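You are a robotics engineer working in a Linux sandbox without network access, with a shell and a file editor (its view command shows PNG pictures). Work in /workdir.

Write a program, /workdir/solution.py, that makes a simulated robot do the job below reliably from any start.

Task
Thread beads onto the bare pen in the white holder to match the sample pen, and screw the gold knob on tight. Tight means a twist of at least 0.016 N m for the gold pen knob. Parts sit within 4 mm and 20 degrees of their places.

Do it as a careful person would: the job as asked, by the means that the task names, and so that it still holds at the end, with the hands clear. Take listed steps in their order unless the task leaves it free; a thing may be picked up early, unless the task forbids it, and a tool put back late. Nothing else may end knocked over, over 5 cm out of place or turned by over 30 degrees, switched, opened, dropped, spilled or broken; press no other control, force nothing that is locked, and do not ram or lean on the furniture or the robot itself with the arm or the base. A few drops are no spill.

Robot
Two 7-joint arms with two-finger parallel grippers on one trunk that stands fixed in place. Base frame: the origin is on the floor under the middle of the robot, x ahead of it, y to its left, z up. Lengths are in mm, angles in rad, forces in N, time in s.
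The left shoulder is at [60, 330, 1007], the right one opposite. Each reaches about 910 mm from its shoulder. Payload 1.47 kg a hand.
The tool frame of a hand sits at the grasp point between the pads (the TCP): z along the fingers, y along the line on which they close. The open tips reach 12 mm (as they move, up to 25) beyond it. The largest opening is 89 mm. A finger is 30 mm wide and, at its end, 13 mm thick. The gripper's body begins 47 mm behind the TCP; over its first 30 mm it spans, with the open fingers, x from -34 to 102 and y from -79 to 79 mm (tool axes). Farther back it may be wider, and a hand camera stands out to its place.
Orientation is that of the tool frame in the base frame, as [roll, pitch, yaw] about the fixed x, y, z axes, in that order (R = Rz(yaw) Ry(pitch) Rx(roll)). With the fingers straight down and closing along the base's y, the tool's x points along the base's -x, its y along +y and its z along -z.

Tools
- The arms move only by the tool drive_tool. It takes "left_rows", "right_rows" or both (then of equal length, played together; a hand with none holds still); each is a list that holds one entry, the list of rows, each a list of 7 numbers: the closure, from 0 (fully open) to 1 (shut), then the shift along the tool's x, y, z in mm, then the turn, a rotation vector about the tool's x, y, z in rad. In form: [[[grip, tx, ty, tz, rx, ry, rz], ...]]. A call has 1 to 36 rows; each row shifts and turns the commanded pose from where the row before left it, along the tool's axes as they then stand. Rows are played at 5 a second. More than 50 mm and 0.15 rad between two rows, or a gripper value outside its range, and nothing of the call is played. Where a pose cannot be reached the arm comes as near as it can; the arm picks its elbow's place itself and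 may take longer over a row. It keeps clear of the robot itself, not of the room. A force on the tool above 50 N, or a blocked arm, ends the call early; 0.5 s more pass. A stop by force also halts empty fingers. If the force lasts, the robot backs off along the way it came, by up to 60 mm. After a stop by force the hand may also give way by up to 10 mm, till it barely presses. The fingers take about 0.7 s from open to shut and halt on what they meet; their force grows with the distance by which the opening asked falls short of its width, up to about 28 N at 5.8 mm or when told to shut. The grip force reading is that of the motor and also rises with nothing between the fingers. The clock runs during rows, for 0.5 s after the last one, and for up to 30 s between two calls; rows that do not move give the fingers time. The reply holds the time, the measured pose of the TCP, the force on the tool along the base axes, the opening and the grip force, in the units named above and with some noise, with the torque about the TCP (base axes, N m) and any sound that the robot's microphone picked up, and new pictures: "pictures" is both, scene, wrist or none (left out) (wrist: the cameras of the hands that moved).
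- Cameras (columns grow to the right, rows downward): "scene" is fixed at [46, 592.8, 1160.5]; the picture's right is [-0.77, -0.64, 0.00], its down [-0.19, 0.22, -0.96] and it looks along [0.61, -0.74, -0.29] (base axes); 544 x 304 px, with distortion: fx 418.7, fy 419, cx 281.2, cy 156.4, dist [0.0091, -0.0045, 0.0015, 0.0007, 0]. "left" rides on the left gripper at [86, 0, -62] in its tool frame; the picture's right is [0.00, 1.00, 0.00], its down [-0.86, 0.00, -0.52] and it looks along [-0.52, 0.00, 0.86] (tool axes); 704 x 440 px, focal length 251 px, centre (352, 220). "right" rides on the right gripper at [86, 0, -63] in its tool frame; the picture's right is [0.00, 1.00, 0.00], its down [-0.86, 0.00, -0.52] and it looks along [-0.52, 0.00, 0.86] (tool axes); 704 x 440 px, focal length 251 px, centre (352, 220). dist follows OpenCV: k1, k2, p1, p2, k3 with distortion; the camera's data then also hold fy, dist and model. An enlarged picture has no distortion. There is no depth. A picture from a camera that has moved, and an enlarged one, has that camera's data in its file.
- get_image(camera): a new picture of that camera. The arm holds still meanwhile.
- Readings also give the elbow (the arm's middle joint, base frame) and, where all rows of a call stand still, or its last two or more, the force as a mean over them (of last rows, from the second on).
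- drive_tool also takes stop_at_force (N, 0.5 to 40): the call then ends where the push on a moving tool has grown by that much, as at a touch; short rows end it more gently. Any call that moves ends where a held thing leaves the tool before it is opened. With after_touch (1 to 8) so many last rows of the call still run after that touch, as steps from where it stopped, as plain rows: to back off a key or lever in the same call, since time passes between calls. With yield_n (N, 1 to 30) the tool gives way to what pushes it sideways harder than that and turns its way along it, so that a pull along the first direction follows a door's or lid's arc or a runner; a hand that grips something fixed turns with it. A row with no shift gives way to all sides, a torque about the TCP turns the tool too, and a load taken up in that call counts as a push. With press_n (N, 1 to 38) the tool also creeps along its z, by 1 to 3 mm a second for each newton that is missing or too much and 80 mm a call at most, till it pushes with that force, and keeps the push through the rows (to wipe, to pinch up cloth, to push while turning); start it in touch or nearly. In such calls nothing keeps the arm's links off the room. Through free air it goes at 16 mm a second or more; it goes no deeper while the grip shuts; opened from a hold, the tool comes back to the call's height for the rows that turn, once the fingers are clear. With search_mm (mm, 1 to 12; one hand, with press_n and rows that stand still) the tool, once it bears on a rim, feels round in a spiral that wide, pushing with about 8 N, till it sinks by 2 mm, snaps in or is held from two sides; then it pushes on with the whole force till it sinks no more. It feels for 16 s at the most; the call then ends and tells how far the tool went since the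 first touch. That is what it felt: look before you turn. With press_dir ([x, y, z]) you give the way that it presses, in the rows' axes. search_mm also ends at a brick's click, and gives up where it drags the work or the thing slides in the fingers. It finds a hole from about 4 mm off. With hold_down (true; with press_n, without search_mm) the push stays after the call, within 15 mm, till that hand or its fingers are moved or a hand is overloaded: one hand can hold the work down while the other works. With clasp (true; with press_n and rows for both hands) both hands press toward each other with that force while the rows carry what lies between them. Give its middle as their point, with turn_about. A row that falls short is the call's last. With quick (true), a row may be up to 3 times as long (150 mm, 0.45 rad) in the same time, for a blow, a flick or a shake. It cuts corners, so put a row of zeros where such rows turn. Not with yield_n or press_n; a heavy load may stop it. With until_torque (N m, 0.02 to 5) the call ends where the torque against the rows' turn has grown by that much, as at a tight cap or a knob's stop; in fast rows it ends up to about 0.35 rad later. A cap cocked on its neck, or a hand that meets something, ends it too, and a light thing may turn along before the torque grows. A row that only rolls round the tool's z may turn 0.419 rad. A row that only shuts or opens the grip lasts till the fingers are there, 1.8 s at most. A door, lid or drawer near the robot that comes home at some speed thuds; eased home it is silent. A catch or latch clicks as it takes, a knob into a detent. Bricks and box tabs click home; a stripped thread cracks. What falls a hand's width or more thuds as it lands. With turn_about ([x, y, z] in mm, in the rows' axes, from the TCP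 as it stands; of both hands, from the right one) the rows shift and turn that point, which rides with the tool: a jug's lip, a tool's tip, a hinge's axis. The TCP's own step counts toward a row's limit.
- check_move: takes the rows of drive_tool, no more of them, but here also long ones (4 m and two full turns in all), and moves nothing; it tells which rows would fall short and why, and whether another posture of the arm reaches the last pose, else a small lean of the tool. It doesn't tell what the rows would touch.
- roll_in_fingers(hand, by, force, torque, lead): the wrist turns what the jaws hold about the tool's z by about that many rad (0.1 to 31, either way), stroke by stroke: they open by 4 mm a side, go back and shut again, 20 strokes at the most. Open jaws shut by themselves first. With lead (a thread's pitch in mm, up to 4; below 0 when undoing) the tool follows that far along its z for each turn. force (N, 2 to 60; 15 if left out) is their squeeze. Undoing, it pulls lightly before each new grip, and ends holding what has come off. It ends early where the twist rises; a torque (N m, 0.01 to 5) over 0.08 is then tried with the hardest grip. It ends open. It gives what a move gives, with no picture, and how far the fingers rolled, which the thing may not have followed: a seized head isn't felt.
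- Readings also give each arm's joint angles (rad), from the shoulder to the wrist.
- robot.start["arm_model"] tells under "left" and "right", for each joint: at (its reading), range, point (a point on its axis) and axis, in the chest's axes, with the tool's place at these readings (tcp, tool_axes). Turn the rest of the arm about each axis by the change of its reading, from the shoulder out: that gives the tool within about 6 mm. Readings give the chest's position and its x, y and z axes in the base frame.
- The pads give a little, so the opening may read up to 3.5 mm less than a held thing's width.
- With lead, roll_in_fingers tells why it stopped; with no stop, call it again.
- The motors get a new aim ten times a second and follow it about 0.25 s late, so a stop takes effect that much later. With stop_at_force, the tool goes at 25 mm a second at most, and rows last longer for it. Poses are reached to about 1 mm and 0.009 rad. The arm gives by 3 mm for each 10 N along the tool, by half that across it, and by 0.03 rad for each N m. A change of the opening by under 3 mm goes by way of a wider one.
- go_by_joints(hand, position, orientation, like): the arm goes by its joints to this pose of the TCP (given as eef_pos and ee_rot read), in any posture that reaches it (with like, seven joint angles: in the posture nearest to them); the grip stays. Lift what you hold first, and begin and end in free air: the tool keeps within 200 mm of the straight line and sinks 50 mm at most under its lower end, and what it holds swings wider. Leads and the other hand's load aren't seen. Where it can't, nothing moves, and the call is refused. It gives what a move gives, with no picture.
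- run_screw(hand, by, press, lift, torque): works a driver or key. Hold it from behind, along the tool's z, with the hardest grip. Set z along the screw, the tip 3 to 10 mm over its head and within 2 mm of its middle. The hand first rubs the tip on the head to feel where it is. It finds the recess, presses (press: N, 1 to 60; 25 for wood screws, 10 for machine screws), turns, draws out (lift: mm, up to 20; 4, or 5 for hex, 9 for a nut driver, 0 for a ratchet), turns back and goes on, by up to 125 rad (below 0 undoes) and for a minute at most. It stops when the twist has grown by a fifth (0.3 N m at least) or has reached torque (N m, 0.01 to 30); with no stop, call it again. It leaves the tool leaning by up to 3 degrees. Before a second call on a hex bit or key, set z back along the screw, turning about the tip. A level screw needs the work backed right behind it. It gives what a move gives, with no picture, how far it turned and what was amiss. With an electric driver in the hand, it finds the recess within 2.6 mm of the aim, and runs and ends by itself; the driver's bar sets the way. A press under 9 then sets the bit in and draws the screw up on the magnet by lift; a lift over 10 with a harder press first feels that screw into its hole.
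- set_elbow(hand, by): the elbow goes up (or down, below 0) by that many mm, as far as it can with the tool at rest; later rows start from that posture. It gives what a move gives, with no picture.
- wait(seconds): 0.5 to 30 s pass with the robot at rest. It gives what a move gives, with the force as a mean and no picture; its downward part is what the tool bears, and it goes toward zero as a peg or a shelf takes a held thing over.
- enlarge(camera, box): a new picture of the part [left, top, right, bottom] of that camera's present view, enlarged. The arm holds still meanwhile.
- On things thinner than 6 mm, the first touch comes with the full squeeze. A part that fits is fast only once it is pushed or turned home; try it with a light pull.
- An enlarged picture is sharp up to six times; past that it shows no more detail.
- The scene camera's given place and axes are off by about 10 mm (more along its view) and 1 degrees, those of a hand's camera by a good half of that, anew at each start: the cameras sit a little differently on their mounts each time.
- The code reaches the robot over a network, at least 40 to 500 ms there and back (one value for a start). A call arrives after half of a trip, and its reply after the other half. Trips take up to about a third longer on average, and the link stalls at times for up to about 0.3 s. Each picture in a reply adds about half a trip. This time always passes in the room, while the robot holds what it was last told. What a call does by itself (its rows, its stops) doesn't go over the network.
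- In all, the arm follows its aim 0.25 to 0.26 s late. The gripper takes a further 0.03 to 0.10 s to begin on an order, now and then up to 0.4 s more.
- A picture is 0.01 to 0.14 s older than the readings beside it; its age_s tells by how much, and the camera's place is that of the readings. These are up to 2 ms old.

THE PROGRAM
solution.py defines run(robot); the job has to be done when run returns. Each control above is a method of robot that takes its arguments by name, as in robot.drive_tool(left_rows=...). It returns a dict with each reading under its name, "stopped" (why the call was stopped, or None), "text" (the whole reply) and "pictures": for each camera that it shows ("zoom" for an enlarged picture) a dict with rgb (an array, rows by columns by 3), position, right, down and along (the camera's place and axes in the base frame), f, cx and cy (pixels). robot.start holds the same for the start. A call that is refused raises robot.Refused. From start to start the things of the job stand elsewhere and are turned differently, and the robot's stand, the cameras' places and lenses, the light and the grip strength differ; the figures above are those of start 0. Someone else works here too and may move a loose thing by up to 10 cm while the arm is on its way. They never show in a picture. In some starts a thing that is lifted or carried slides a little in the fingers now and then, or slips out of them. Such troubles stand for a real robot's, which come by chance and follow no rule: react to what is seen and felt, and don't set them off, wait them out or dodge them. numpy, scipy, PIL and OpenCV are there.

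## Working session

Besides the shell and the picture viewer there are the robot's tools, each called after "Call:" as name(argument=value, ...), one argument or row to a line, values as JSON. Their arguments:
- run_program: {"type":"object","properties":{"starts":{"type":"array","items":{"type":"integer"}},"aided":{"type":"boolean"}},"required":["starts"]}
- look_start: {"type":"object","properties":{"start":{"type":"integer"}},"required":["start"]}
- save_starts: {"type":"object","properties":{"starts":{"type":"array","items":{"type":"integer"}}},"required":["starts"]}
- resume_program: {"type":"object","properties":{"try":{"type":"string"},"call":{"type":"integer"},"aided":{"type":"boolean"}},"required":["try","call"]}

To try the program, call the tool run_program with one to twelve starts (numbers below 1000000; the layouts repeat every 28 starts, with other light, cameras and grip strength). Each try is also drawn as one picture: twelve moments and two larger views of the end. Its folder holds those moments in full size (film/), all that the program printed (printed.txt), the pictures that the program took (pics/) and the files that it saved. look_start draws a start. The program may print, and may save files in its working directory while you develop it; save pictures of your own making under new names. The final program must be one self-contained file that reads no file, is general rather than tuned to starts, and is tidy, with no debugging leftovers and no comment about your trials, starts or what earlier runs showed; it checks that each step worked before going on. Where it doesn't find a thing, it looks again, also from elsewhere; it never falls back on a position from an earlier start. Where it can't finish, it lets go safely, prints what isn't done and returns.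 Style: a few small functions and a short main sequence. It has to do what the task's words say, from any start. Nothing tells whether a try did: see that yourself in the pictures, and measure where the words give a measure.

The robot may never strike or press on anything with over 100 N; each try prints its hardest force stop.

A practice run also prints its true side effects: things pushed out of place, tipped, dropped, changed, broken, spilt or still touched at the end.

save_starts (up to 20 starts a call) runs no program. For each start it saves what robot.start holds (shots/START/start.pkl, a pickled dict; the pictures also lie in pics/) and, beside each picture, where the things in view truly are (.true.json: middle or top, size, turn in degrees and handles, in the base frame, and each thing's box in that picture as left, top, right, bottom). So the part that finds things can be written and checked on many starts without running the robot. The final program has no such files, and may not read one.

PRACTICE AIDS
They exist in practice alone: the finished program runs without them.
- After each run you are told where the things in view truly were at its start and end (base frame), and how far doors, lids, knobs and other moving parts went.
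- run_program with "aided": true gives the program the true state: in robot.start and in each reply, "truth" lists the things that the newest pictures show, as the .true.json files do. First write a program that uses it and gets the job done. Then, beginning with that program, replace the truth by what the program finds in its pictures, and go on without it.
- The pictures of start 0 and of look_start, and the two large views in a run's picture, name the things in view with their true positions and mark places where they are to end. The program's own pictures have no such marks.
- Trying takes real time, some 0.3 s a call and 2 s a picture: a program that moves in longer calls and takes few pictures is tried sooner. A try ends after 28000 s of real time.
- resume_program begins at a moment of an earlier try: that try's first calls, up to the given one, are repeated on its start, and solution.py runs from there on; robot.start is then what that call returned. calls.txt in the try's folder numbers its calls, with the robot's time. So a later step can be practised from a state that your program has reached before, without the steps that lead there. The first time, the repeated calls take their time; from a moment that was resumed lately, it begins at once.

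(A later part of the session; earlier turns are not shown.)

View /workdir/m1.png

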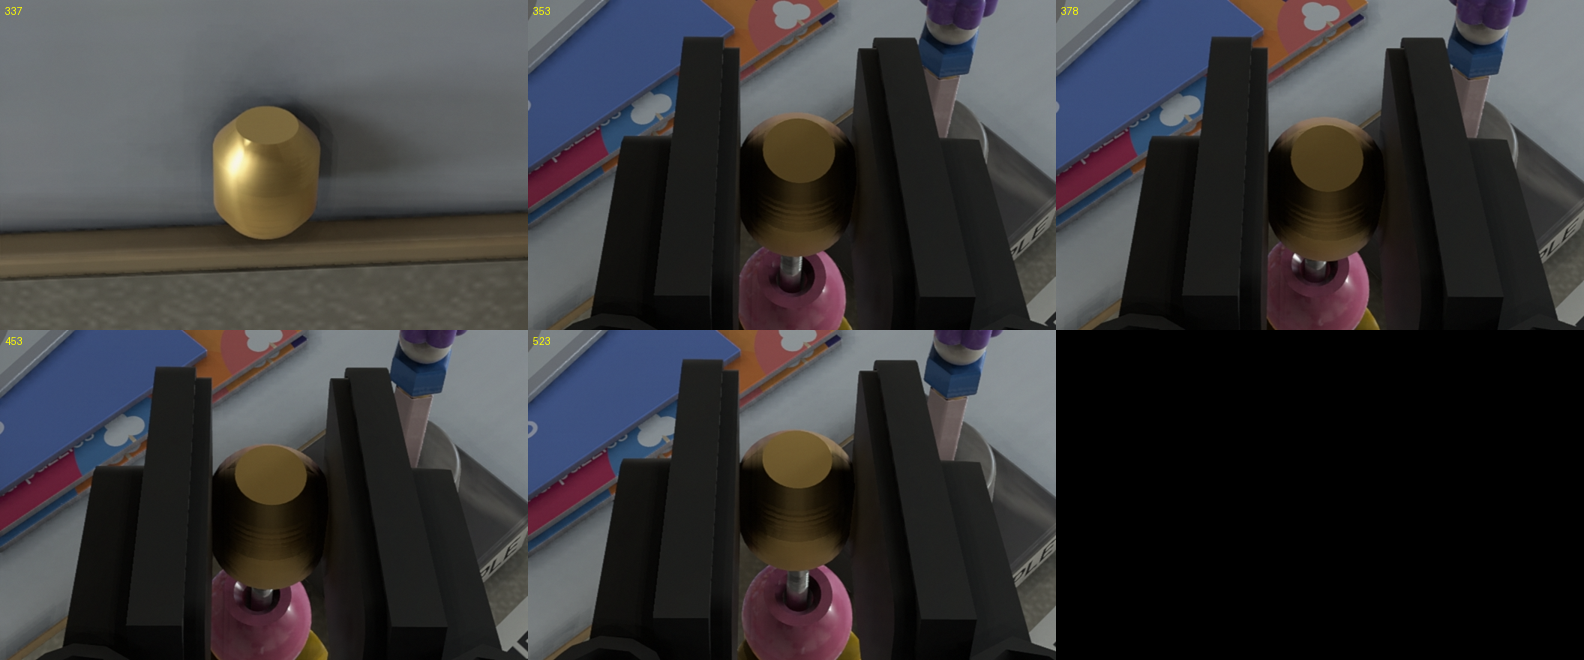

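```bash
cd /workdir && sed -n 1,450p solution.py
```

```text
"""Thread beads onto the bare pen in the order of the sample pen and screw the gold knob on."""
from dataclasses import dataclass, field
from itertools import combinations, groupby, islice, product

import cv2
import numpy as np
from scipy.spatial.transform import Rotation

TABLE, BOARD = 750.0, 758.0             # heights of the table and of the bead board on it
UP = np.array([0.0, 0.0, 1.0])
rng = np.random.default_rng(0)


class GiveUp(Exception):
    """The job cannot be carried on."""


# ---------------------------------------------------------------- geometry

def length(v):
    return np.linalg.norm(v, axis=-1)


def unit(v):
    return v / (length(v)[..., None] + 1e-12)


def rot(vector):
    return Rotation.from_rotvec(vector).as_matrix()


def rotvec(matrix):
    return Rotation.from_matrix(matrix).as_rotvec()


def angle_between(a, b):
    return length(rotvec(a @ b.T))


def turn_onto(a, b):
    """The smallest rotation that takes direction a to direction b."""
    across = np.cross(a, b)
    return rot(unit(across) * np.arctan2(length(across), a @ b))


def grid(*axes):
    """All combinations of the values on the axes, one in each row."""
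    return np.stack(np.meshgrid(*axes, indexing="ij"), -1).reshape(-1, len(axes)).astype(float)


def lean(heading, tilt):
    """Hand pointing down, its camera toward the heading and its fingers leaning that way (degrees)."""
    heading, tilt = (np.radians(angle)[..., None] for angle in (heading, tilt))
    return rot(heading * UP) @ rot(tilt * [0, -1, 0]) @ np.diag([1.0, -1, -1])


@dataclass
class Pose:
    p: np.ndarray
    R: np.ndarray = field(default_factory=lambda: np.eye(3))

    @property
    def axis(self):
        return self.R[:, 2]

    def __matmul__(self, other):
        return Pose(self.p + self.R @ other.p, self.R @ other.R)

    def inverse(self):
        return Pose(-self.R.T @ self.p, self.R.T)

    def shifted(self, by):
        return Pose(self.p + by, self.R)

    def at(self, height):
        return self.p + height * self.axis


def box_distance(points, low, high):
    return length(np.maximum(np.maximum(low - points, points - high), 0))


# ---------------------------------------------------------------- the things of the job

class Shape:
    """A mesh swept round z. The profile runs from the bottom to the top as (radius, z, follows the outline)."""

    def __init__(self, profile, outline=(1.0,) * 36, step=2.0, hollow=True):
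        profile, outline = np.array(profile, float), np.array(outline)
        nodes = np.vstack([np.linspace(a, b, int(abs(b[1] - a[1]) / step) + 1, endpoint=False)
                           for a, b in zip(profile, profile[1:])] + [profile[-1]])
        ring = np.exp(2j * np.pi * np.arange(len(outline)) / len(outline))
        flat = nodes[:, :1] * (1 + nodes[:, 2:] * (outline - 1)) * ring
        corner = np.dstack([flat.real, flat.imag, nodes[:, 1:2] + 0 * outline])
        beside = np.roll(corner, -1, 1)
        normal = unit(np.cross(beside[:-1] - corner[1:], beside[1:] - corner[:-1]))
        pairs = [(corner[1:-1], corner[:-1]), (beside[1:-1], corner[1:]),
                 (normal[:-1], normal), (normal[1:], np.roll(normal, 1, 1))]
        start, end, n1, n2 = (np.vstack([part.reshape(-1, 3) for part in pair]) for pair in pairs)
        bend = (n1 * n2).sum(1)
        convex = (bend < 0.9999) & ((np.cross(n1, n2) * (end - start)).sum(1) < 0)
        hole = hollow & (length(start[:, :2]) < 3.5) & (length(end[:, :2]) < 3.5)
        n1[hole] = n2[hole] = np.sign(start[hole, 2:]) * UP
        convex[hole] = bend[hole] < 0.8
        self.ends = np.stack([start, end], 1)[convex]
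        self.sides = n1[convex], n2[convex]
        self.crease = bend[convex] < 0.8
        self.points = corner.reshape(-1, 3)
        self.height = np.ptp(profile[:, 1])
        self.radius = abs(flat).max()


def bead(rim, outline=(1.0,) * 36):
    """A bead with a countersunk hole; rim lists (radius, z) of its upper half from the waist to the top."""
    top = rim[-1][1]
    upper = [(r, z, 1) for r, z in rim] + [(3.4, top, 0), (2.3, top - 1.3, 0), (0.1, top - 1.3, 0)]
    return Shape([(r, -z, s) for r, z, s in upper[::-1] if z] + upper, outline)


def barrel(waist, end, top):
    """A bead whose side is an arc of an ellipse."""
    return bead([(np.sqrt(waist ** 2 + (end ** 2 - waist ** 2) * k ** 2), k * top) for k in np.linspace(0, 1, 6)])


def polygon(sides, rounding):
    angle = (np.arange(48) * 2 * np.pi / 48 + np.pi / sides) % (2 * np.pi / sides) - np.pi / sides
    return np.minimum(1 / np.cos(angle), rounding)


@dataclass(eq=False)
class Kind:
    name: str
    shape: Shape
    colour: tuple       # log of red, green and blue against the grey of the table
    width: float        # between the pads
    grips: int = 36     # evenly spread directions from its x axis along which the pads can close on it
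    first: float = 0.0  # angle of the first of them (degrees)


CUBE = bead([(6.4, 5.7), (5.7, 6.5)], polygon(4, 1.32))
BALL = barrel(8.4, 5.2, 7)
BEADS = [
    Kind("blue hexagon bead", bead([(7.9, 5), (7.5, 5.5)], polygon(6, 1.13)), (-0.97, -0.47, -0.06), 16, 6),
    Kind("white round bead", barrel(7.4, 4.5, 6), (0.05, 0.01, -0.06), 14),
    Kind("purple flower bead", bead([(11.2, 3.7), (10.2, 4.5)], [1, .98, .92, .83, .77, .83, .92, .98] * 6),
         (-0.47, -0.84, -0.19), 19.5, 6, 30),
    Kind("green cube bead", CUBE, (-0.93, -0.27, -0.6), 13, 4),
    Kind("red barrel bead", barrel(7.3, 6.5, 6.5), (-0.13, -1.29, -1.28), 14),
    Kind("yellow star bead", bead([(11.6, 4), (10.9, 4.5)], [1, .92, .82, .71, .64, .71, .82, .92] * 5),
         (0.15, -0.06, -1.29), 20.5, 10),
    Kind("pink round bead", BALL, (0.03, -0.58, -0.35), 16),
    Kind("black round bead", BALL, (-1.37, -1.41, -1.42), 16),
    Kind("orange cube bead", CUBE, (-0.02, -0.65, -1.43), 13, 4),
]
KNOB = Kind("gold knob", Shape([(0.1, -7.3, 0), (2.3, -7.3, 0), (3.4, -8.5, 0), (5.8, -8.5, 0), (8, -5, 0),
                                (8, 3.9, 0), (4.5, 8.5, 0), (0.1, 8.5, 0)]), (0.01, -0.19, -0.72), 16)

# A pen's frame lies under the middle of its holder.
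COLLAR_Z, TIP_Z = 83.5, 172.0           # where the first bead rests and where the rod ends
KNOB_Z = 177.0                          # the middle of the knob, half way down its thread
FULL = 178.0                            # how high beads and knob fill a finished pen
ROD_END = Shape([(1.4, -12, 0), (1.4, -1, 0), (0.7, 0, 0), (0.1, 0, 0)], hollow=False)
PAST_ROD = Shape([(1.4, 2, 0), (1.4, 10, 0)], hollow=False)
HOLDER = [(30, 0, 1), (34.3, 0, 1), (34.3, 22.7, 1), (20.2, 22.7, 0), (20.2, 44, 0)]
BARREL = [(6.3, 44, 0), (6.3, 80, 0), (5.8, 80, 0), (5.8, COLLAR_Z, 0)]
BOARD_HALF = np.array([100, 175])


def pen_shape(filled, holder=True):
    """A pen with beads up to a height, with or without its holder."""
    beads = [(8, COLLAR_Z, 0), (8, filled, 0)] if filled > COLLAR_Z else []
    rod = [(1.4, filled, 0), (1.4, TIP_Z - 1, 0), (0.7, TIP_Z, 0)] if filled < TIP_Z else [(4, filled + 4, 0)]
    return Shape(HOLDER * holder + BARREL + beads + rod, polygon(4, 1.42)[::2], 6, False)


FINISHED_PEN = pen_shape(FULL)


def off_board(board, points, rim=0):
    """How far outside the board's outline, less a rim, the points lie."""
    return box_distance(((points - board.p) @ board.R)[..., :2], rim - BOARD_HALF, BOARD_HALF - rim)


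def pen_balls(pen, filled=TIP_Z + 10):
    """Balls (x, y, z, radius) that cover a pen with beads up to a height, and its holder with the thumb screw."""
    rim = np.linspace(-31, 31, 11)
    balls = np.vstack([grid(rim, [-31, 31], [19.4], [4]), grid([-31, 31], rim, [19.4], [4]), [0, 0, 30, 24],
                       grid([-26, 26], [0], [33], [7]), grid([0], [-26, 26], [33], [7]),
                       grid([0], [0], range(50, 84, 6), [7]), grid([0], [0], np.arange(92, filled, 7), [12]),
                       grid([0], [0], np.arange(TIP_Z - 2, filled, -5), [3])])
    return np.c_[pen.p + balls[:, :3] @ pen.R.T, balls[:, 3]]


# ---------------------------------------------------------------- pictures

class Camera:
    """The camera of a picture, corrected by its mount's shift and turn."""

    def __init__(self, picture, mount):
        axes = np.array([picture["right"], picture["down"], picture["along"]]).T
        self.eye = np.array(picture["position"]) + axes @ mount[:3]
        self.axes = axes @ rot(mount[3:] / 250)
        self.f = picture["f"]
        self.centre = np.array([picture["cx"], picture["cy"]]) - 0.5

    def pixels(self, points):
        local = (points - self.eye) @ self.axes
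        return self.centre + self.f * local[..., :2] / np.maximum(local[..., 2:], 1)

    def rays(self, pixels):
        return np.c_[(pixels - self.centre) / self.f, np.ones(len(pixels))] @ self.axes.T


class View(Camera):
    """A picture as the log of its colours against the grey of the table."""

    def __init__(self, picture, mount=np.zeros(6), grey=np.zeros(3)):
        super().__init__(picture, mount)
        self.light = np.log(cv2.GaussianBlur(picture["rgb"].astype(np.float32), (0, 0), 0.7) + 6) - np.float32(grey)
        self.edge_maps = {}

    def edges(self, blur):
        if blur not in self.edge_maps:
            self.edge_maps[blur] = cv2.GaussianBlur(edge_field(self.light), (0, 0), blur)
        return self.edge_maps[blur]


def tint(light):
    return light - light.mean(-1, keepdims=True)


def likeness(light, colour):
    """From 0 to 1: how much each pixel looks like the colour. Its brightness counts little."""
    seen, wanted = tint(light), tint(np.float32(colour))
    strength = np.clip(seen @ wanted / (wanted @ wanted), 0.75, 1.25)[..., None]
    off_tint = length(seen - strength * wanted) / (0.05 + 0.07 * length(wanted))
    off_brightness = (light.mean(-1) - np.float32(np.mean(colour))) / (0.55 + 2 * length(wanted))
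    return np.exp(-0.5 * (off_tint ** 2 + off_brightness ** 2))


def edge_field(light):
    """Strength (0 to 1) and direction of the edges, as a vector at twice the edge's angle."""
    layers = np.dstack([light.mean(2), 2 * tint(light)])
    dx, dy = (cv2.Sobel(layers, -1, *order, scale=1 / 8) for order in ((1, 0), (0, 1)))
    xx, yy, xy = ((a * b).sum(2) for a, b in ((dx, dx), (dy, dy), (dx, dy)))
    strength = np.sqrt(xx + yy) + 1e-6
    return np.dstack([yy - xx, -2 * xy]) / (strength * (strength + 0.06))[..., None]


def sample(image, pixels, outside=0.0):
    """The image's values at any array of pixel positions."""
    flat = pixels.reshape(-1, 2)
    table = np.resize(flat.astype(np.float32), (len(flat) // 512 + 1, 512, 2))
    values = cv2.remap(image, table, None, cv2.INTER_LINEAR, borderValue=(outside,) * 4)
    return values.reshape(-1, *image.shape[2:])[:len(flat)].reshape(*pixels.shape[:-1], *image.shape[2:])


def table_points(step, height, wider=0):
    """A level grid over the part of the table in front of the robot, wider by so much on each side."""
    x, y = np.arange(380, 935, step), np.arange(-450 - wider, 450 + wider, step)
    return grid(x, y, [height]).reshape(len(x), len(y), 3)


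def specks(view, strip=256, overlap=64):
    """The places and marks of the table's most striking specks; sought in strips, which takes less memory."""
    sift, plane, found = cv2.SIFT_create(1500, contrastThreshold=0.015), table_points(0.7, BOARD), []
    grey = np.exp(view.light.mean(2)) - 6
    for first in range(0, plane.shape[1], strip):
        part = plane[:, max(first - overlap, 0):first + strip + overlap]
        keys, marks = sift.detectAndCompute(np.uint8(np.clip(sample(grey, view.pixels(part)), 0, 255)), None)
        found += [(key.response, part[0, 0] + 0.7 * np.r_[key.pt[::-1], 0], marks[i])
                  for i, key in enumerate(keys) if 0 <= key.pt[0] - min(first, overlap) < strip]
    _, places, marks = zip(*sorted(found, key=lambda speck: -speck[0])[:1500])
    return np.array(places), np.array(marks)


def matched_pixels(views):
    """For each pair of views, the pixels at which both show the same speck of the table."""
    matches = []
    for (i, (p, a)), (j, (q, b)) in combinations(enumerate(map(specks, views)), 2):
        good = [(p[m.queryIdx], q[m.trainIdx]) for m, n in cv2.BFMatcher().knnMatch(a, b, k=2)
                if m.distance < 0.7 * n.distance and length(p[m.queryIdx] - q[m.trainIdx]) < 45]
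        if good:
            good = rng.permutation(good)[:150]
            matches.append((i, j, views[i].pixels(good[:, 0]), views[j].pixels(good[:, 1])))
    return matches


def calibrate(pictures):
    """The camera's mount for which the lines of sight of matched specks meet."""
    matches = matched_pixels([View(picture) for picture in pictures])

    def misses(mount):
        views = [Camera(picture, mount) for picture in pictures]
        eye, base, a, b = (np.vstack(column) for column in zip(*[
            (views[i].eye + 0 * u[:, :1], views[j].eye - views[i].eye + 0 * u[:, :1],
             unit(views[i].rays(u)), unit(views[j].rays(v))) for i, j, u, v in matches]))
        across = np.cross(a, b)
        specks = eye + a * ((np.cross(base, b) * across).sum(1) / length(across) ** 2)[:, None]
        spread = np.hypot(length(np.cross(base, a)), length(np.cross(base, b)))
        return np.r_[350 * (across * base).sum(1) / spread, 0.15 * (specks[:, 2] - BOARD)]

    mount = np.zeros(6)
    for scale in (5, 3, 2, 1, 0.5, 0.3, 0.2, 0.2):
        miss = misses(mount)
        slope = np.array([misses(mount + 1e-3 * step) - miss for step in np.eye(6)]).T / 1e-3
        weight = 1 / (1 + (miss / scale) ** 2)
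        mount = mount - np.linalg.solve((slope.T * weight) @ slope + 1e-3 * np.eye(6), slope.T @ (weight * miss))
    return mount

# ---------------------------------------------------------------- fitting shapes to pictures

def edge_score(shape, view, p, R, blur, toll=0.0, creases=True):
    """For many poses at once: the length (mm) of the shape's visible edges that the picture bears out, less a toll."""
    sight = np.einsum("nij,ni->nj", R, view.eye - p)
    one, other = (sight @ side.T - (side * shape.ends[:, 0]).sum(1) for side in shape.sides)
    facing = np.minimum(one, other) > 0.25 * length(sight)[:, None]
    pose, edge = np.nonzero((one * other < 0) | (facing & shape.crease & creases))
    pixels = view.pixels(p[pose, None] + shape.ends[edge] @ R[pose].transpose(0, 2, 1))
    run = (pixels[:, 1] - pixels[:, 0]) @ [1, 1j] + 1e-9
    seen = sample(view.edges(blur), pixels.mean(1)) @ [1, 1j]
    gain = ((seen * np.conj(run) / run).real - toll) * abs(run)
    return np.bincount(pose, gain, len(p)) * ((p - view.eye) @ view.axes[:, 2]) / view.f


def fit_of(shape, views, blur):
    return lambda p, R: sum(edge_score(shape, view, p, R, blur) for view in views) / len(views)


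def climb(score, p, R, shift, turn, rounds=12, brood=24):
    """Improve each of the poses by a random search that narrows to a fifth of the given steps."""
    for scale in np.geomspace(1, 0.2, rounds):
        steps = scale * rng.normal(size=(len(p), brood, 6)) * (rng.random((len(p), brood, 6)) < 0.6)
        steps[:, 0] = 0
        new_p = (p[:, None] + steps[..., :3] * shift).reshape(-1, 3)
        new_R = rot((steps[..., 3:] * turn).reshape(-1, 3)) @ np.repeat(R, brood, 0)
        values = score(new_p, new_R).reshape(-1, brood)
        chosen = values.argmax(1) + brood * np.arange(len(p))
        p, R = new_p[chosen], new_R[chosen]
    return p, R, values.max(1)


def best(count, p, R, values):
    order = np.argsort(-values)[:count]
    return p[order], R[order]


def winner(p, R, values):
    return Pose(p[values.argmax()], R[values.argmax()]), values.max()


def spun(count):
    return rot(rng.uniform(0, 2 * np.pi, (count, 1)) * UP)


def locate(kind, view, place, strictness):
    """The pose of a part that lies about this place; None if it is not there. Only beads are taken to lean."""
    coarse, middle, fine = (fit_of(kind.shape, [view], blur) for blur in (6, 2, 1))
    free = UP if kind is KNOB else np.ones(3)
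    lying = spun(500) @ rot([np.pi / 2, 0, 0]) if kind is KNOB else Rotation.random(500, rng).as_matrix()
    turns = np.r_[spun(300), lying]
    p = place + rng.uniform(-4, 4, (len(turns), 3)) * [1, 1, 0]
    p, R = best(2, *climb(coarse, *best(12, p, turns, coarse(p, turns)), [1.5, 1.5, 0], 0.25 * free, 7))
    p, R = np.r_[p, p[0] + rng.normal(0, 0.3, (len(turns), 3))], np.r_[R, turns]
    p, R = best(4, *climb(middle, *best(16, p, R, middle(p, R)), [0.6, 0.6, 0], 0.2 * free, 7))
    R = np.r_[R, rot([[0, 0, np.pi / 2], [0, 0, -np.pi / 2]]) @ R[0]]
    p, R = np.tile(p[[0, 1, 2, 3, 0, 0]], (2, 1)), np.r_[R, R @ rot([np.pi, 0, 0])]
    p, R = best(5, *climb(middle, p, R, [0.6, 0.6, 0], 0.2 * free, 6, 16))
    pose, value = winner(*climb(fine, p, R, [0.4, 0.4, 0], 0.07 * free, 10, 16))
    inside = pose.p + 0.7 * kind.shape.points[::7] @ pose.R.T
    colour = np.mean(likeness(sample(view.light, view.pixels(inside)), kind.colour) ** 0.25)
    outline = edge_score(kind.shape, view, pose.p[None], pose.R[None], 1, creases=False)[0] / kind.shape.radius
    if length(tint(np.array(kind.colour))) < 0.2:   # white and black are told from print by a plain, round outline
        return pose if outline * colour ** 1.5 > 2 * strictness ** 0.5 else None
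    return pose if colour > 0.45 and value > 4.3 * strictness * kind.shape.radius else None


def at_rest(kind, sightings, board):
    """The pose of a lying part from (view, pose) pairs: set level, and as high as the lines of sight agree."""
    def joint(shift, R):
        return sum(edge_score(kind.shape, view, pose.p + shift, R, 2) for view, pose in sightings)

    turns = np.array([pose.R for _, pose in sightings])
    if kind is not KNOB:
        turns = np.r_[turns, Rotation.random(600, rng).as_matrix()]
    shifts = np.zeros((len(turns), 3))
    seeds = best(6, shifts, turns, joint(shifts, turns))
    R = winner(*climb(joint, *seeds, 0.2, 0.12 * (UP if kind is KNOB else 1)))[0].R
    upright = abs(R[2, 2])
    if not 0.26 < upright < 0.94:
        R = turn_onto(R[:, 2], unit(R[:, 2] * (UP if upright > 0.5 else 1 - UP))) @ R
    supports = np.r_[TABLE, BOARD:BOARD + 30]
    middles = supports[:, None] - (kind.shape.points @ R[2]).min()
    places = np.array([view.eye + (pose.p - view.eye) * (middles - view.eye[2]) / (pose.p - view.eye)[2]
                       for view, pose in sightings])
    usual = TABLE if off_board(board, places[-1, 1], -3 if upright > 0.94 else 4) > 0 else BOARD
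    doubt = length(places[0] - places[-1]) + 2 * (supports != usual) + (supports > BOARD)
    doubt[0] += 50 * (off_board(board, places[-1, 0]) == 0)
    return Pose(places[-1, doubt.argmin()], R)


def follow(kind, view, guess):
    """The pose of a held part that is expected near the guess; its axis is changed only on clear evidence."""
    ray = unit(guess.p - view.eye)

    def near_guess(blur):
        return lambda p, R: (edge_score(kind.shape, view, p, R, blur, 0.25 / blur ** 0.5)
                             - 0.5 * length(p - guess.p) - 2 * ((p - guess.p) @ ray) ** 2)

    def search(turn):
        spread = rng.normal(size=(2, 1200, 3)) * rng.random((2, 1200, 1))
        p, R = guess.p + 4 * np.cross(ray, spread[0]), rot(0.4 * turn * spread[1]) @ guess.R
        p, R = best(4, *climb(near_guess(4), *best(12, p, R, near_guess(4)(p, R)), 0.8, 0.15 * turn, 8))
        return winner(*climb(near_guess(1.5), p, R, 0.35, 0.06 * turn))

    (level, value), (tilted, more) = search(UP), search(np.ones(3))
    return tilted if more > min(value + 15, 2.3 * value + 1) and length(tilted.axis - level.axis) > 0.17 else level


def rod_tip(views, pen):
    """The rod's tip where both of two close views show it, or None."""
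    def support(blur):
        def score(p, R):
            end, past = (np.array([edge_score(shape, view, p, R, blur) for view in views])
                         for shape in (ROD_END, PAST_ROD))
            return np.sqrt(np.maximum(end - np.maximum(past, 0), 0).prod(0)) * (1 - 0.04 * length(p - pen.at(TIP_Z)))
        return score

    p = pen.at(TIP_Z) + grid(*[np.arange(-8, 8.1, 0.6)] * 2, np.arange(-4, 4.1, 1.6))
    R = np.tile(pen.R, (len(p), 1, 1))
    p, R = best(6, *climb(support(3), *best(20, p, R, support(4)(p, R)), [0.4, 0.4, 1], 0, 6))
    pose, value = winner(*climb(support(1.2), p, R, [0.2, 0.2, 0.6], 0))
    return pose.p if value > 3 else None


def track(pen, views):
    """The pose of the finished pen after it has moved a little or turned clockwise; None if its knob is not seen."""
    def at_knob(blur):
        def score(p, R):
            off = p - pen.at(KNOB_Z)
            return fit_of(KNOB.shape, views, blur)(p, R) * (1 - 0.01 * length(off)) - 0.2 * (off @ pen.axis) ** 2
        return score

    def whole(blur):
        return lambda p, R: fit_of(FINISHED_PEN, views, blur)(p - KNOB_Z * R[..., 2], R)

    p, R = pen.at(KNOB_Z) + grid(*[np.arange(-15, 15.1, 1)] * 2, [0]), np.tile(pen.R, (31 ** 2, 1, 1))
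    free = np.array([1, 1, 2.5 * (length(views[0].eye - views[1].eye) > 50)])   # the height shows only from two sides
    p, R = best(3, *climb(at_knob(2), *best(12, p, R, at_knob(3)(p, R)), 0.6 * free, 0, 6))
    knob, value = winner(*climb(at_knob(1), p, R, 0.25 * free, 0, 8))
```

Call:
run_program(
  starts=[400,401,402,403,404,405,406,407,408,409,410,411],
)

```text
start 400: the program ran to its end; ended at 666 s after 416 calls; force stops 0; side effects: none; picture: runs/055_start400/film.png
truly, at the start (base frame, mm): bare pen stand middle [605.0, -151.0, 844.0], turned -92.0 degrees; blue hexagon bead middle [727.0, 3.0, 763.0], turned 123.0 degrees; white round bead middle [775.0, 15.0, 756.0], turned -136.0 degrees; purple flower bead middle [706.0, 274.0, 754.0], turned 142.0 degrees; green cube bead middle [750.0, 241.0, 756.0], turned -125.0 degrees; red barrel bead middle [634.0, -17.0, 764.0], turned -111.0 degrees; yellow star bead middle [701.0, -36.0, 762.0], turned 180.0 degrees; pink round bead middle [620.0, 247.0, 757.0], turned 53.0 degrees; gold pen knob middle [694.0, 75.0, 766.0], turned 61.0 degrees; black round bead middle [596.0, 121.0, 765.0], turned -68.0 degrees; finished sample pen middle [702.0, -114.0, 849.0], turned -91.0 degrees; orange cube bead middle [655.0, 70.0, 764.0], turned 24.0 degrees; cream bead board middle [652.0, 17.0, 754.0], turned -91.0 degrees; swatch card middle [850.0, 273.0, 751.0], turned -86.0 degrees
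truly, at the end (base frame, mm): bare pen stand middle [605.0, -146.0, 844.0], turned -102.0 degrees; blue hexagon bead middle [605.0, -146.0, 847.0], turned 95.0 degrees; white round bead middle [605.0, -146.0, 859.0], turned 150.0 degrees; purple flower bead middle [605.0, -146.0, 869.0], turned 94.0 degrees; green cube bead middle [605.0, -146.0, 880.0], turned -141.0 degrees; red barrel bead middle [605.0, -146.0, 893.0], turned -133.0 degrees; yellow star bead middle [605.0, -145.0, 904.0], turned 162.0 degrees; pink round bead middle [605.0, -146.0, 915.0], turned 1.0 degrees; gold pen knob middle [605.0, -146.0, 932.0], turned 27.0 degrees
truly, parts that move: top left drawer slides from 0 (shut) to 360 (open) mm: 0 at the start, 0 to 0 on the way, 0 at the end

start 401: the program ran to its end; ended at 919 s after 469 calls; force stops 0; side effects: none; picture: runs/055_start401/film.png
truly, at the start (base frame, mm): bare pen stand middle [649.0, -44.0, 844.0], turned 176.0 degrees; blue hexagon bead middle [785.0, -36.0, 763.0], turned -159.0 degrees; white round bead middle [629.0, 45.0, 764.0], turned 142.0 degrees; purple flower bead middle [705.0, 302.0, 754.0], turned 84.0 degrees; green cube bead middle [762.0, 270.0, 756.0], turned 54.0 degrees; red barrel bead middle [628.0, 188.0, 764.0], turned 22.0 degrees; yellow star bead middle [733.0, -179.0, 754.0], turned 22.0 degrees; pink round bead middle [648.0, 290.0, 757.0], turned -118.0 degrees; gold pen knob middle [783.0, 58.0, 766.0], turned 94.0 degrees; finished sample pen middle [762.0, -95.0, 849.0], turned -90.0 degrees; black round bead middle [651.0, 138.0, 765.0], turned -67.0 degrees
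truly, at the end (base frame, mm): bare pen stand middle [648.0, -41.0, 844.0], turned 171.0 degrees; blue hexagon bead middle [649.0, -40.0, 847.0], turned -145.0 degrees; white round bead middle [649.0, -40.0, 859.0], turned 83.0 degrees; purple flower bead middle [649.0, -41.0, 869.0], turned 50.0 degrees; green cube bead middle [649.0, -41.0, 880.0], turned 72.0 degrees; red barrel bead middle [649.0, -41.0, 893.0], turned -2.0 degrees; yellow star bead middle [648.0, -40.0, 904.0], turned 29.0 degrees; pink round bead middle [649.0, -40.0, 915.0], turned -171.0 degrees; gold pen knob middle [648.0, -41.0, 932.0], turned 74.0 degrees
truly, parts that move: top left drawer slides from 0 (shut) to 360 (open) mm: 0 at the start, 0 to 0 on the way, 0 at the end; middle left drawer slides from 0 (shut) to 360 (open) mm: 0 at the start, 0 to 0 on the way, 0 at the end

start 402: the program ran to its end; ended at 925 s after 577 calls; force stops 0; side effects: none; picture: runs/055_start402/film.png
truly, at the start (base frame, mm): bare pen stand middle [731.0, 20.0, 841.0], turned -89.0 degrees; blue hexagon bead middle [697.0, 182.0, 763.0], turned 67.0 degrees; white round bead middle [511.0, -122.0, 764.0], turned 66.0 degrees; purple flower bead middle [567.0, 314.0, 754.0], turned 41.0 degrees; green cube bead middle [662.0, 259.0, 756.0], turned -40.0 degrees; red barrel bead middle [557.0, 1.0, 764.0], turned -22.0 degrees; yellow star bead middle [491.0, 26.0, 754.0], turned 175.0 degrees; pink round bead middle [613.0, 256.0, 757.0], turned 107.0 degrees; gold pen knob middle [596.0, -98.0, 766.0], turned -32.0 degrees; black round bead middle [551.0, 138.0, 765.0], turned -67.0 degrees; finished sample pen middle [662.0, -95.0, 849.0], turned -90.0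 degrees; orange cube bead middle [612.0, 88.0, 764.0], turned 25.0 degrees; cream bead board middle [610.0, 35.0, 754.0], turned -90.0 degrees
truly, at the end (base frame, mm): bare pen stand middle [735.0, -2.0, 842.0], turned -88.0 degrees; blue hexagon bead middle [735.0, -2.0, 846.0], turned 52.0 degrees; white round bead middle [736.0, -2.0, 857.0], turned 141.0 degrees; purple flower bead middle [737.0, -2.0, 867.0], turned -1.0 degrees; green cube bead middle [738.0, -2.0, 878.0], turned -158.0 degrees; red barrel bead middle [739.0, -2.0, 891.0], turned -116.0 degrees; yellow star bead middle [740.0, -1.0, 902.0], turned 167.0 degrees; pink round bead middle [740.0, -2.0, 913.0], turned 138.0 degrees; gold pen knob middle [741.0, -2.0, 931.0], turned 45.0 degrees
truly, parts that move: top left drawer slides from 0 (shut) to 360 (open) mm: 0 at the start, 0 to 0 on the way, 0 at the end; middle left drawer slides from 0 (shut) to 360 (open) mm: 0 at the start, 0 to 0 on the way, 0 at the end

start 403: the program ran to its end; ended at 795 s after 580 calls; force stops 0; side effects: none; picture: runs/055_start403/film.png
truly, at the start (base frame, mm): bare pen stand middle [560.0, -35.0, 844.0], turned -90.0 degrees; blue hexagon bead middle [483.0, 22.0, 763.0], turned -29.0 degrees; white round bead middle [466.0, -125.0, 764.0], turned 26.0 degrees; purple flower bead middle [476.0, 200.0, 754.0], turned -107.0 degrees; green cube bead middle [658.0, 231.0, 756.0], turned 163.0 degrees; red barrel bead middle [643.0, 72.0, 764.0], turned 147.0 degrees; yellow star bead middle [496.0, 1.0, 762.0], turned 86.0 degrees; pink round bead middle [655.0, 168.0, 758.0], turned 40.0 degrees; gold pen knob middle [525.0, -139.0, 766.0], turned -70.0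 degrees; finished sample pen middle [612.0, -145.0, 849.0], turned -90.0 degrees; cream bead board middle [560.0, -15.0, 754.0], turned -90.0 degrees; orange cube bead middle [562.0, 38.0, 764.0], turned 25.0 degrees; black round bead middle [501.0, 88.0, 765.0], turned -67.0 degrees
truly, at the end (base frame, mm): bare pen stand middle [560.0, -36.0, 844.0], turned -89.0 degrees; blue hexagon bead middle [560.0, -36.0, 847.0], turned -7.0 degrees; white round bead middle [560.0, -36.0, 859.0], turned 21.0 degrees; purple flower bead middle [560.0, -36.0, 869.0], turned -113.0 degrees; green cube bead middle [560.0, -36.0, 880.0], turned 148.0 degrees; red barrel bead middle [560.0, -36.0, 893.0], turned 140.0 degrees; yellow star bead middle [561.0, -36.0, 904.0], turned 107.0 degrees; pink round bead middle [676.0, 177.0, 758.0], turned -120.0 degrees; gold pen knob middle [525.0, -139.0, 766.0], turned -70.0 degrees
truly, parts that move: top left drawer slides from 0 (shut) to 360 (open) mm: 0 at the start, 0 to 0 on the way, 0 at the end; middle left drawer slides from 0 (shut) to 360 (open) mm: 0 at the start, 0 to 0 on the way, 0 at the end
Not done: threading the beads and screwing the knob on (the pink round bead could not be put on the rod). Beads threaded: 6.

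start 404: the program ran to its end; ended at 674 s after 418 calls; force stops 0; side effects: none; picture: runs/055_start404/film.png
truly, at the start (base frame, mm): bare pen stand middle [615.0, -85.0, 844.0], turned 130.0 degrees; blue hexagon bead middle [577.0, -4.0, 763.0], turned 141.0 degrees; white round bead middle [759.0, 16.0, 764.0], turned -135.0 degrees; purple flower bead middle [569.0, 168.0, 754.0], turned -164.0 degrees; green cube bead middle [650.0, 72.0, 764.0], turned -144.0 degrees; red barrel bead middle [648.0, 28.0, 764.0], turned 145.0 degrees; yellow star bead middle [568.0, -203.0, 762.0], turned 96.0 degrees; pink round bead middle [696.0, 201.0, 757.0], turned -170.0 degrees; gold pen knob middle [731.0, -101.0, 766.0], turned 14.0 degrees; black round bead middle [601.0, 38.0, 765.0], turned -67.0 degrees; finished sample pen middle [712.0, -195.0, 849.0], turned -90.0 degrees; cream bead board middle [660.0, -65.0, 754.0], turned -90.0 degrees; orange cube bead middle [662.0, -12.0, 764.0], turned 25.0 degrees
truly, at the end (base frame, mm): bare pen stand middle [611.0, -86.0, 844.0], turned 131.0 degrees; blue hexagon bead middle [612.0, -86.0, 847.0], turned 121.0 degrees; white round bead middle [612.0, -86.0, 859.0], turned 145.0 degrees; purple flower bead middle [611.0, -85.0, 869.0], turned 164.0 degrees; green cube bead middle [612.0, -86.0, 880.0], turned -134.0 degrees; red barrel bead middle [612.0, -86.0, 893.0], turned 127.0 degrees; yellow star bead middle [613.0, -85.0, 904.0], turned 95.0 degrees; pink round bead middle [612.0, -86.0, 915.0], turned 173.0 degrees; gold pen knob middle [611.0, -86.0, 932.0], turned 6.0 degrees
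truly, parts that move: top left drawer slides from 0 (shut) to 360 (open) mm: 0 at the start, 0 to 0 on the way, 0 at the end

start 405: the program ran to its end; ended at 610 s after 404 calls; force stops 0; side effects: none; picture: runs/055_start405/film.png
truly, at the start (base frame, mm): bare pen stand middle [576.0, -164.0, 844.0], turned -93.0 degrees; blue hexagon bead middle [500.0, 41.0, 763.0], turned -92.0 degrees; white round bead middle [617.0, -73.0, 764.0], turned 91.0 degrees; purple flower bead middle [595.0, 30.0, 762.0], turned 45.0 degrees; green cube bead middle [568.0, 82.0, 756.0], turned 172.0 degrees; red barrel bead middle [649.0, -106.0, 764.0], turned -127.0 degrees; yellow star bead middle [450.0, -249.0, 760.0], turned 89.0 degrees; pink round bead middle [483.0, 113.0, 757.0], turned 48.0 degrees; gold pen knob middle [648.0, -141.0, 766.0], turned 179.0 degrees; black round bead middle [507.0, -21.0, 765.0], turned -70.0 degrees; orange cube bead middle [566.0, -74.0, 764.0], turned 22.0 degrees; finished sample pen middle [607.0, -259.0, 849.0], turned -93.0 degrees; cream bead board middle [561.0, -127.0, 754.0], turned -93.0 degrees; swatch card middle [750.0, 123.0, 751.0], turned -86.0 degrees
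truly, at the end (base frame, mm): bare pen stand middle [577.0, -158.0, 844.0], turned -100.0 degrees; blue hexagon bead middle [578.0, -158.0, 847.0], turned -144.0 degrees; white round bead middle [578.0, -157.0, 859.0], turned 61.0 degrees; purple flower bead middle [577.0, -157.0, 869.0], turned 40.0 degrees; green cube bead middle [578.0, -158.0, 880.0], turned 100.0 degrees; red barrel bead middle [578.0, -157.0, 893.0], turned -167.0 degrees; yellow star bead middle [577.0, -156.0, 904.0], turned -160.0 degrees; pink round bead middle [578.0, -157.0, 915.0], turned 20.0 degrees; gold pen knob middle [577.0, -158.0, 932.0], turned -160.0 degrees; finished sample pen middle [608.0, -258.0, 849.0], turned -93.0 degrees
truly, parts that move: top left drawer slides from 0 (shut) to 360 (open) mm: 0 at the start, 0 to 0 on the way, 0 at the end

start 406: the program ran to its end; ended at 868 s after 466 calls; force stops 0; side effects: none; picture: runs/055_start406/film.png
truly, at the start (base frame, mm): bare pen stand middle [607.0, 34.0, 844.0], turned -93.0 degrees; blue hexagon bead middle [533.0, 60.0, 763.0], turned 137.0 degrees; white round bead middle [646.0, 88.0, 764.0], turned 82.0 degrees; purple flower bead middle [527.0, 289.0, 754.0], turned -132.0 degrees; green cube bead middle [501.0, 208.0, 756.0], turned 156.0 degrees; red barrel bead middle [669.0, 24.0, 764.0], turned 129.0 degrees; yellow star bead middle [516.0, 46.0, 762.0], turned 135.0 degrees; pink round bead middle [694.0, 277.0, 757.0], turned -134.0 degrees; gold pen knob middle [587.0, -102.0, 766.0], turned -126.0 degrees; black round bead middle [556.0, 160.0, 765.0], turned -70.0 degrees; finished sample pen middle [653.0, -79.0, 849.0], turned -93.0 degrees; orange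 cube bead middle [614.0, 107.0, 764.0], turned 22.0 degrees; cream bead board middle [609.0, 54.0, 754.0], turned -93.0 degrees
truly, at the end (base frame, mm): bare pen stand middle [629.0, 38.0, 844.0], turned -89.0 degrees; blue hexagon bead middle [630.0, 38.0, 847.0], turned 138.0 degrees; white round bead middle [630.0, 38.0, 859.0], turned 24.0 degrees; purple flower bead middle [630.0, 38.0, 869.0], turned -99.0 degrees; green cube bead middle [630.0, 38.0, 880.0], turned 149.0 degrees; red barrel bead middle [630.0, 38.0, 893.0], turned -134.0 degrees; yellow star bead middle [630.0, 39.0, 904.0], turned 163.0 degrees; pink round bead middle [630.0, 38.0, 915.0], turned -136.0 degrees; gold pen knob middle [629.0, 38.0, 932.0], turned -72.0 degrees
truly, parts that move: top left drawer slides from 0 (shut) to 360 (open) mm: 0 at the start, 0 to 0 on the way, 0 at the end

start 407: the program ran to its end; ended at 1059 s after 539 calls; force stops 0; side effects: none; picture: runs/055_start407/film.png
truly, at the start (base frame, mm): bare pen stand middle [609.0, -311.0, 836.0], turned 53.0 degrees; blue hexagon bead middle [642.0, -89.0, 763.0], turned -105.0 degrees; white round bead middle [508.0, -184.0, 757.0], turned 25.0 degrees; purple flower bead middle [658.0, 134.0, 754.0], turned 82.0 degrees; green cube bead middle [611.0, 99.0, 764.0], turned 128.0 degrees; red barrel bead middle [634.0, 41.0, 764.0], turned 98.0 degrees; yellow star bead middle [603.0, -138.0, 762.0], turned 97.0 degrees; pink round bead middle [522.0, 76.0, 765.0], turned -138.0 degrees; gold pen knob middle [489.0, 8.0, 759.0], turned 101.0 degrees; black round bead middle [557.0, 36.0, 765.0], turned -67.0 degrees; orange cube bead middle [617.0, -14.0, 764.0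], turned 25.0 degrees; finished sample pen middle [667.0, -197.0, 849.0], turned -90.0 degrees; cream bead board middle [615.0, -67.0, 754.0], turned -90.0 degrees
truly, at the end (base frame, mm): bare pen stand middle [613.0, -301.0, 836.0], turned 42.0 degrees; blue hexagon bead middle [613.0, -300.0, 839.0], turned -152.0 degrees; white round bead middle [613.0, -300.0, 851.0], turned 37.0 degrees; purple flower bead middle [613.0, -301.0, 861.0], turned 25.0 degrees; green cube bead middle [613.0, -301.0, 872.0], turned 78.0 degrees; red barrel bead middle [613.0, -301.0, 885.0], turned 65.0 degrees; yellow star bead middle [614.0, -302.0, 896.0], turned 53.0 degrees; pink round bead middle [613.0, -301.0, 907.0], turned 154.0 degrees; gold pen knob middle [613.0, -301.0, 924.0], turned 79.0 degrees
truly, parts that move: top left drawer slides from 0 (shut) to 360 (open) mm: 0 at the start, 0 to 0 on the way, 0 at the end

start 408: the program ran to its end; ended at 811 s after 445 calls; force stops 0; side effects: none; picture: runs/055_start408/film.png
truly, at the start (base frame, mm): bare pen stand middle [681.0, 61.0, 844.0], turned 23.0 degrees; blue hexagon bead middle [565.0, 145.0, 763.0], turned -36.0 degrees; white round bead middle [520.0, 11.0, 764.0], turned 71.0 degrees; purple flower bead middle [676.0, 333.0, 754.0], turned 110.0 degrees; green cube bead middle [517.0, 294.0, 756.0], turned 64.0 degrees; red barrel bead middle [644.0, 174.0, 764.0], turned 156.0 degrees; yellow star bead middle [510.0, -27.0, 762.0], turned -174.0 degrees; pink round bead middle [560.0, 306.0, 757.0], turned -82.0 degrees; gold pen knob middle [543.0, 46.0, 766.0], turned -65.0 degrees; black round bead middle [551.0, 188.0, 765.0], turned -67.0 degrees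; orange cube bead middle [612.0, 138.0, 764.0], turned 25.0 degrees; cream bead board middle [610.0, 85.0, 754.0], turned -90.0 degrees; finished sample pen middle [662.0, -45.0, 849.0], turned -90.0 degrees
truly, at the end (base frame, mm): bare pen stand middle [671.0, 76.0, 844.0], turned 17.0 degrees; blue hexagon bead middle [670.0, 77.0, 847.0], turned -62.0 degrees; white round bead middle [670.0, 76.0, 859.0], turned 55.0 degrees; purple flower bead middle [670.0, 76.0, 869.0], turned 48.0 degrees; green cube bead middle [671.0, 76.0, 880.0], turned 55.0 degrees; red barrel bead middle [671.0, 76.0, 893.0], turned 132.0 degrees; yellow star bead middle [671.0, 77.0, 904.0], turned 168.0 degrees; pink round bead middle [671.0, 76.0, 915.0], turned -129.0 degrees; gold pen knob middle [671.0, 76.0, 932.0], turned -66.0 degrees
truly, parts that move: top left drawer slides from 0 (shut) to 360 (open) mm: 0 at the start, 0 to 0 on the way, 0 at the end; middle left drawer slides from 0 (shut) to 360 (open) mm: 0 at the start, 0 to 0 on the way, 0 at the end

start 409: the program ran to its end; ended at 1137 s after 577 calls; force stops 0; side effects: none; picture: runs/055_start409/film.png
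truly, at the start (base frame, mm): bare pen stand middle [751.0, -88.0, 844.0], turned -55.0 degrees; blue hexagon bead middle [631.0, -66.0, 763.0], turned -3.0 degrees; white round bead middle [625.0, -211.0, 764.0], turned 97.0 degrees; purple flower bead middle [628.0, 151.0, 754.0], turned -53.0 degrees; green cube bead middle [591.0, 92.0, 756.0], turned -98.0 degrees; red barrel bead middle [670.0, -9.0, 764.0], turned -18.0 degrees; yellow star bead middle [597.0, -67.0, 754.0], turned -55.0 degrees; pink round bead middle [694.0, 200.0, 757.0], turned 99.0 degrees; gold pen knob middle [602.0, 5.0, 759.0], turned -28.0 degrees; black round bead middle [651.0, 38.0, 765.0], turned -67.0 degrees; orange cube bead middle [712.0, -12.0, 764.0], turned 25.0 degrees; cream bead board middle [710.0, -65.0, 754.0], turned -90.0 degrees
truly, at the end (base frame, mm): bare pen stand middle [763.0, -79.0, 844.0], turned -48.0 degrees; blue hexagon bead middle [764.0, -79.0, 847.0], turned -7.0 degrees; white round bead middle [762.0, -79.0, 859.0], turned 105.0 degrees; purple flower bead middle [764.0, -79.0, 869.0], turned -79.0 degrees; green cube bead middle [763.0, -79.0, 880.0], turned -69.0 degrees; red barrel bead middle [763.0, -79.0, 893.0], turned -16.0 degrees; yellow star bead middle [763.0, -81.0, 904.0], turned -4.0 degrees; pink round bead middle [763.0, -79.0, 915.0], turned 127.0 degrees; gold pen knob middle [763.0, -79.0, 932.0], turned -18.0 degrees
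truly, parts that move: top left drawer slides from 0 (shut) to 360 (open) mm: 0 at the start, 0 to 0 on the way, 0 at the end; middle left drawer slides from 0 (shut) to 360 (open) mm: 0 at the start, 0 to 0 on the way, 0 at the end

start 410: the program ran to its end; ended at 804 s after 435 calls; force stops 0; side effects: none; picture: runs/055_start410/film.png
truly, at the start (base frame, mm): bare pen stand middle [675.0, -104.0, 844.0], turned 111.0 degrees; blue hexagon bead middle [701.0, 79.0, 763.0], turned 53.0 degrees; white round bead middle [754.0, -20.0, 756.0], turned 85.0 degrees; purple flower bead middle [587.0, 137.0, 754.0], turned -30.0 degrees; green cube bead middle [507.0, 158.0, 756.0], turned -72.0 degrees; red barrel bead middle [620.0, 30.0, 764.0], turned 155.0 degrees; yellow star bead middle [541.0, -136.0, 762.0], turned 144.0 degrees; pink round bead middle [650.0, 217.0, 757.0], turned 167.0 degrees; gold pen knob middle [558.0, -229.0, 766.0], turned -12.0 degrees; black round bead middle [555.0, 33.0, 765.0], turned -66.0 degrees; orange cube bead middle [616.0, -16.0, 764.0], turned 26.0 degrees; finished sample pen middle [670.0, -197.0, 849.0], turned -89.0 degrees; cream bead board middle [615.0, -68.0, 754.0], turned -89.0 degrees
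truly, at the end (base frame, mm): bare pen stand middle [678.0, -106.0, 844.0], turned 106.0 degrees; blue hexagon bead middle [679.0, -106.0, 847.0], turned 46.0 degrees; white round bead middle [678.0, -106.0, 859.0], turned 71.0 degrees; purple flower bead middle [678.0, -106.0, 869.0], turned -75.0 degrees; green cube bead middle [678.0, -106.0, 880.0], turned -68.0 degrees; red barrel bead middle [678.0, -106.0, 893.0], turned 141.0 degrees; yellow star bead middle [678.0, -105.0, 904.0], turned -164.0 degrees; pink round bead middle [678.0, -106.0, 915.0], turned 116.0 degrees; gold pen knob middle [678.0, -106.0, 932.0], turned 7.0 degrees
truly, parts that move: top left drawer slides from 0 (shut) to 360 (open) mm: 0 at the start, 0 to 0 on the way, 0 at the end; middle left drawer slides from 0 (shut) to 360 (open) mm: 0 at the start, 0 to 0 on the way, 0 at the end

start 411: the program ran to its end; ended at 786 s after 500 calls; force stops 0; side effects: none; picture: runs/055_start411/film.png
truly, at the start (base frame, mm): bare pen stand middle [792.0, 24.0, 844.0], turned -80.0 degrees; blue hexagon bead middle [692.0, 174.0, 763.0], turned -77.0 degrees; white round bead middle [619.0, 68.0, 764.0], turned 111.0 degrees; purple flower bead middle [732.0, 247.0, 754.0], turned 114.0 degrees; green cube bead middle [620.0, 188.0, 764.0], turned -126.0 degrees; red barrel bead middle [688.0, -61.0, 764.0], turned 120.0 degrees; yellow star bead middle [640.0, -74.0, 762.0], turned -50.0 degrees; pink round bead middle [778.0, 334.0, 757.0], turned -84.0 degrees; gold pen knob middle [692.0, -107.0, 766.0], turned -72.0 degrees; black round bead middle [651.0, 138.0, 765.0], turned -67.0 degrees; orange cube bead middle [712.0, 88.0, 764.0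], turned 25.0 degrees
truly, at the end (base frame, mm): bare pen stand middle [785.0, 20.0, 844.0], turned -84.0 degrees; blue hexagon bead middle [785.0, 19.0, 847.0], turned -54.0 degrees; white round bead middle [785.0, 19.0, 859.0], turned 141.0 degrees; purple flower bead middle [785.0, 19.0, 869.0], turned 135.0 degrees; green cube bead middle [785.0, 19.0, 880.0], turned -157.0 degrees; red barrel bead middle [785.0, 19.0, 893.0], turned 131.0 degrees; yellow star bead middle [784.0, 19.0, 904.0], turned -68.0 degrees; pink round bead middle [785.0, 19.0, 915.0], turned -121.0 degrees; gold pen knob middle [785.0, 20.0, 932.0], turned -62.0 degrees
truly, parts that move: top left drawer slides from 0 (shut) to 360 (open) mm: 0 at the start, 0 to 0 on the way, 0 at the end
```

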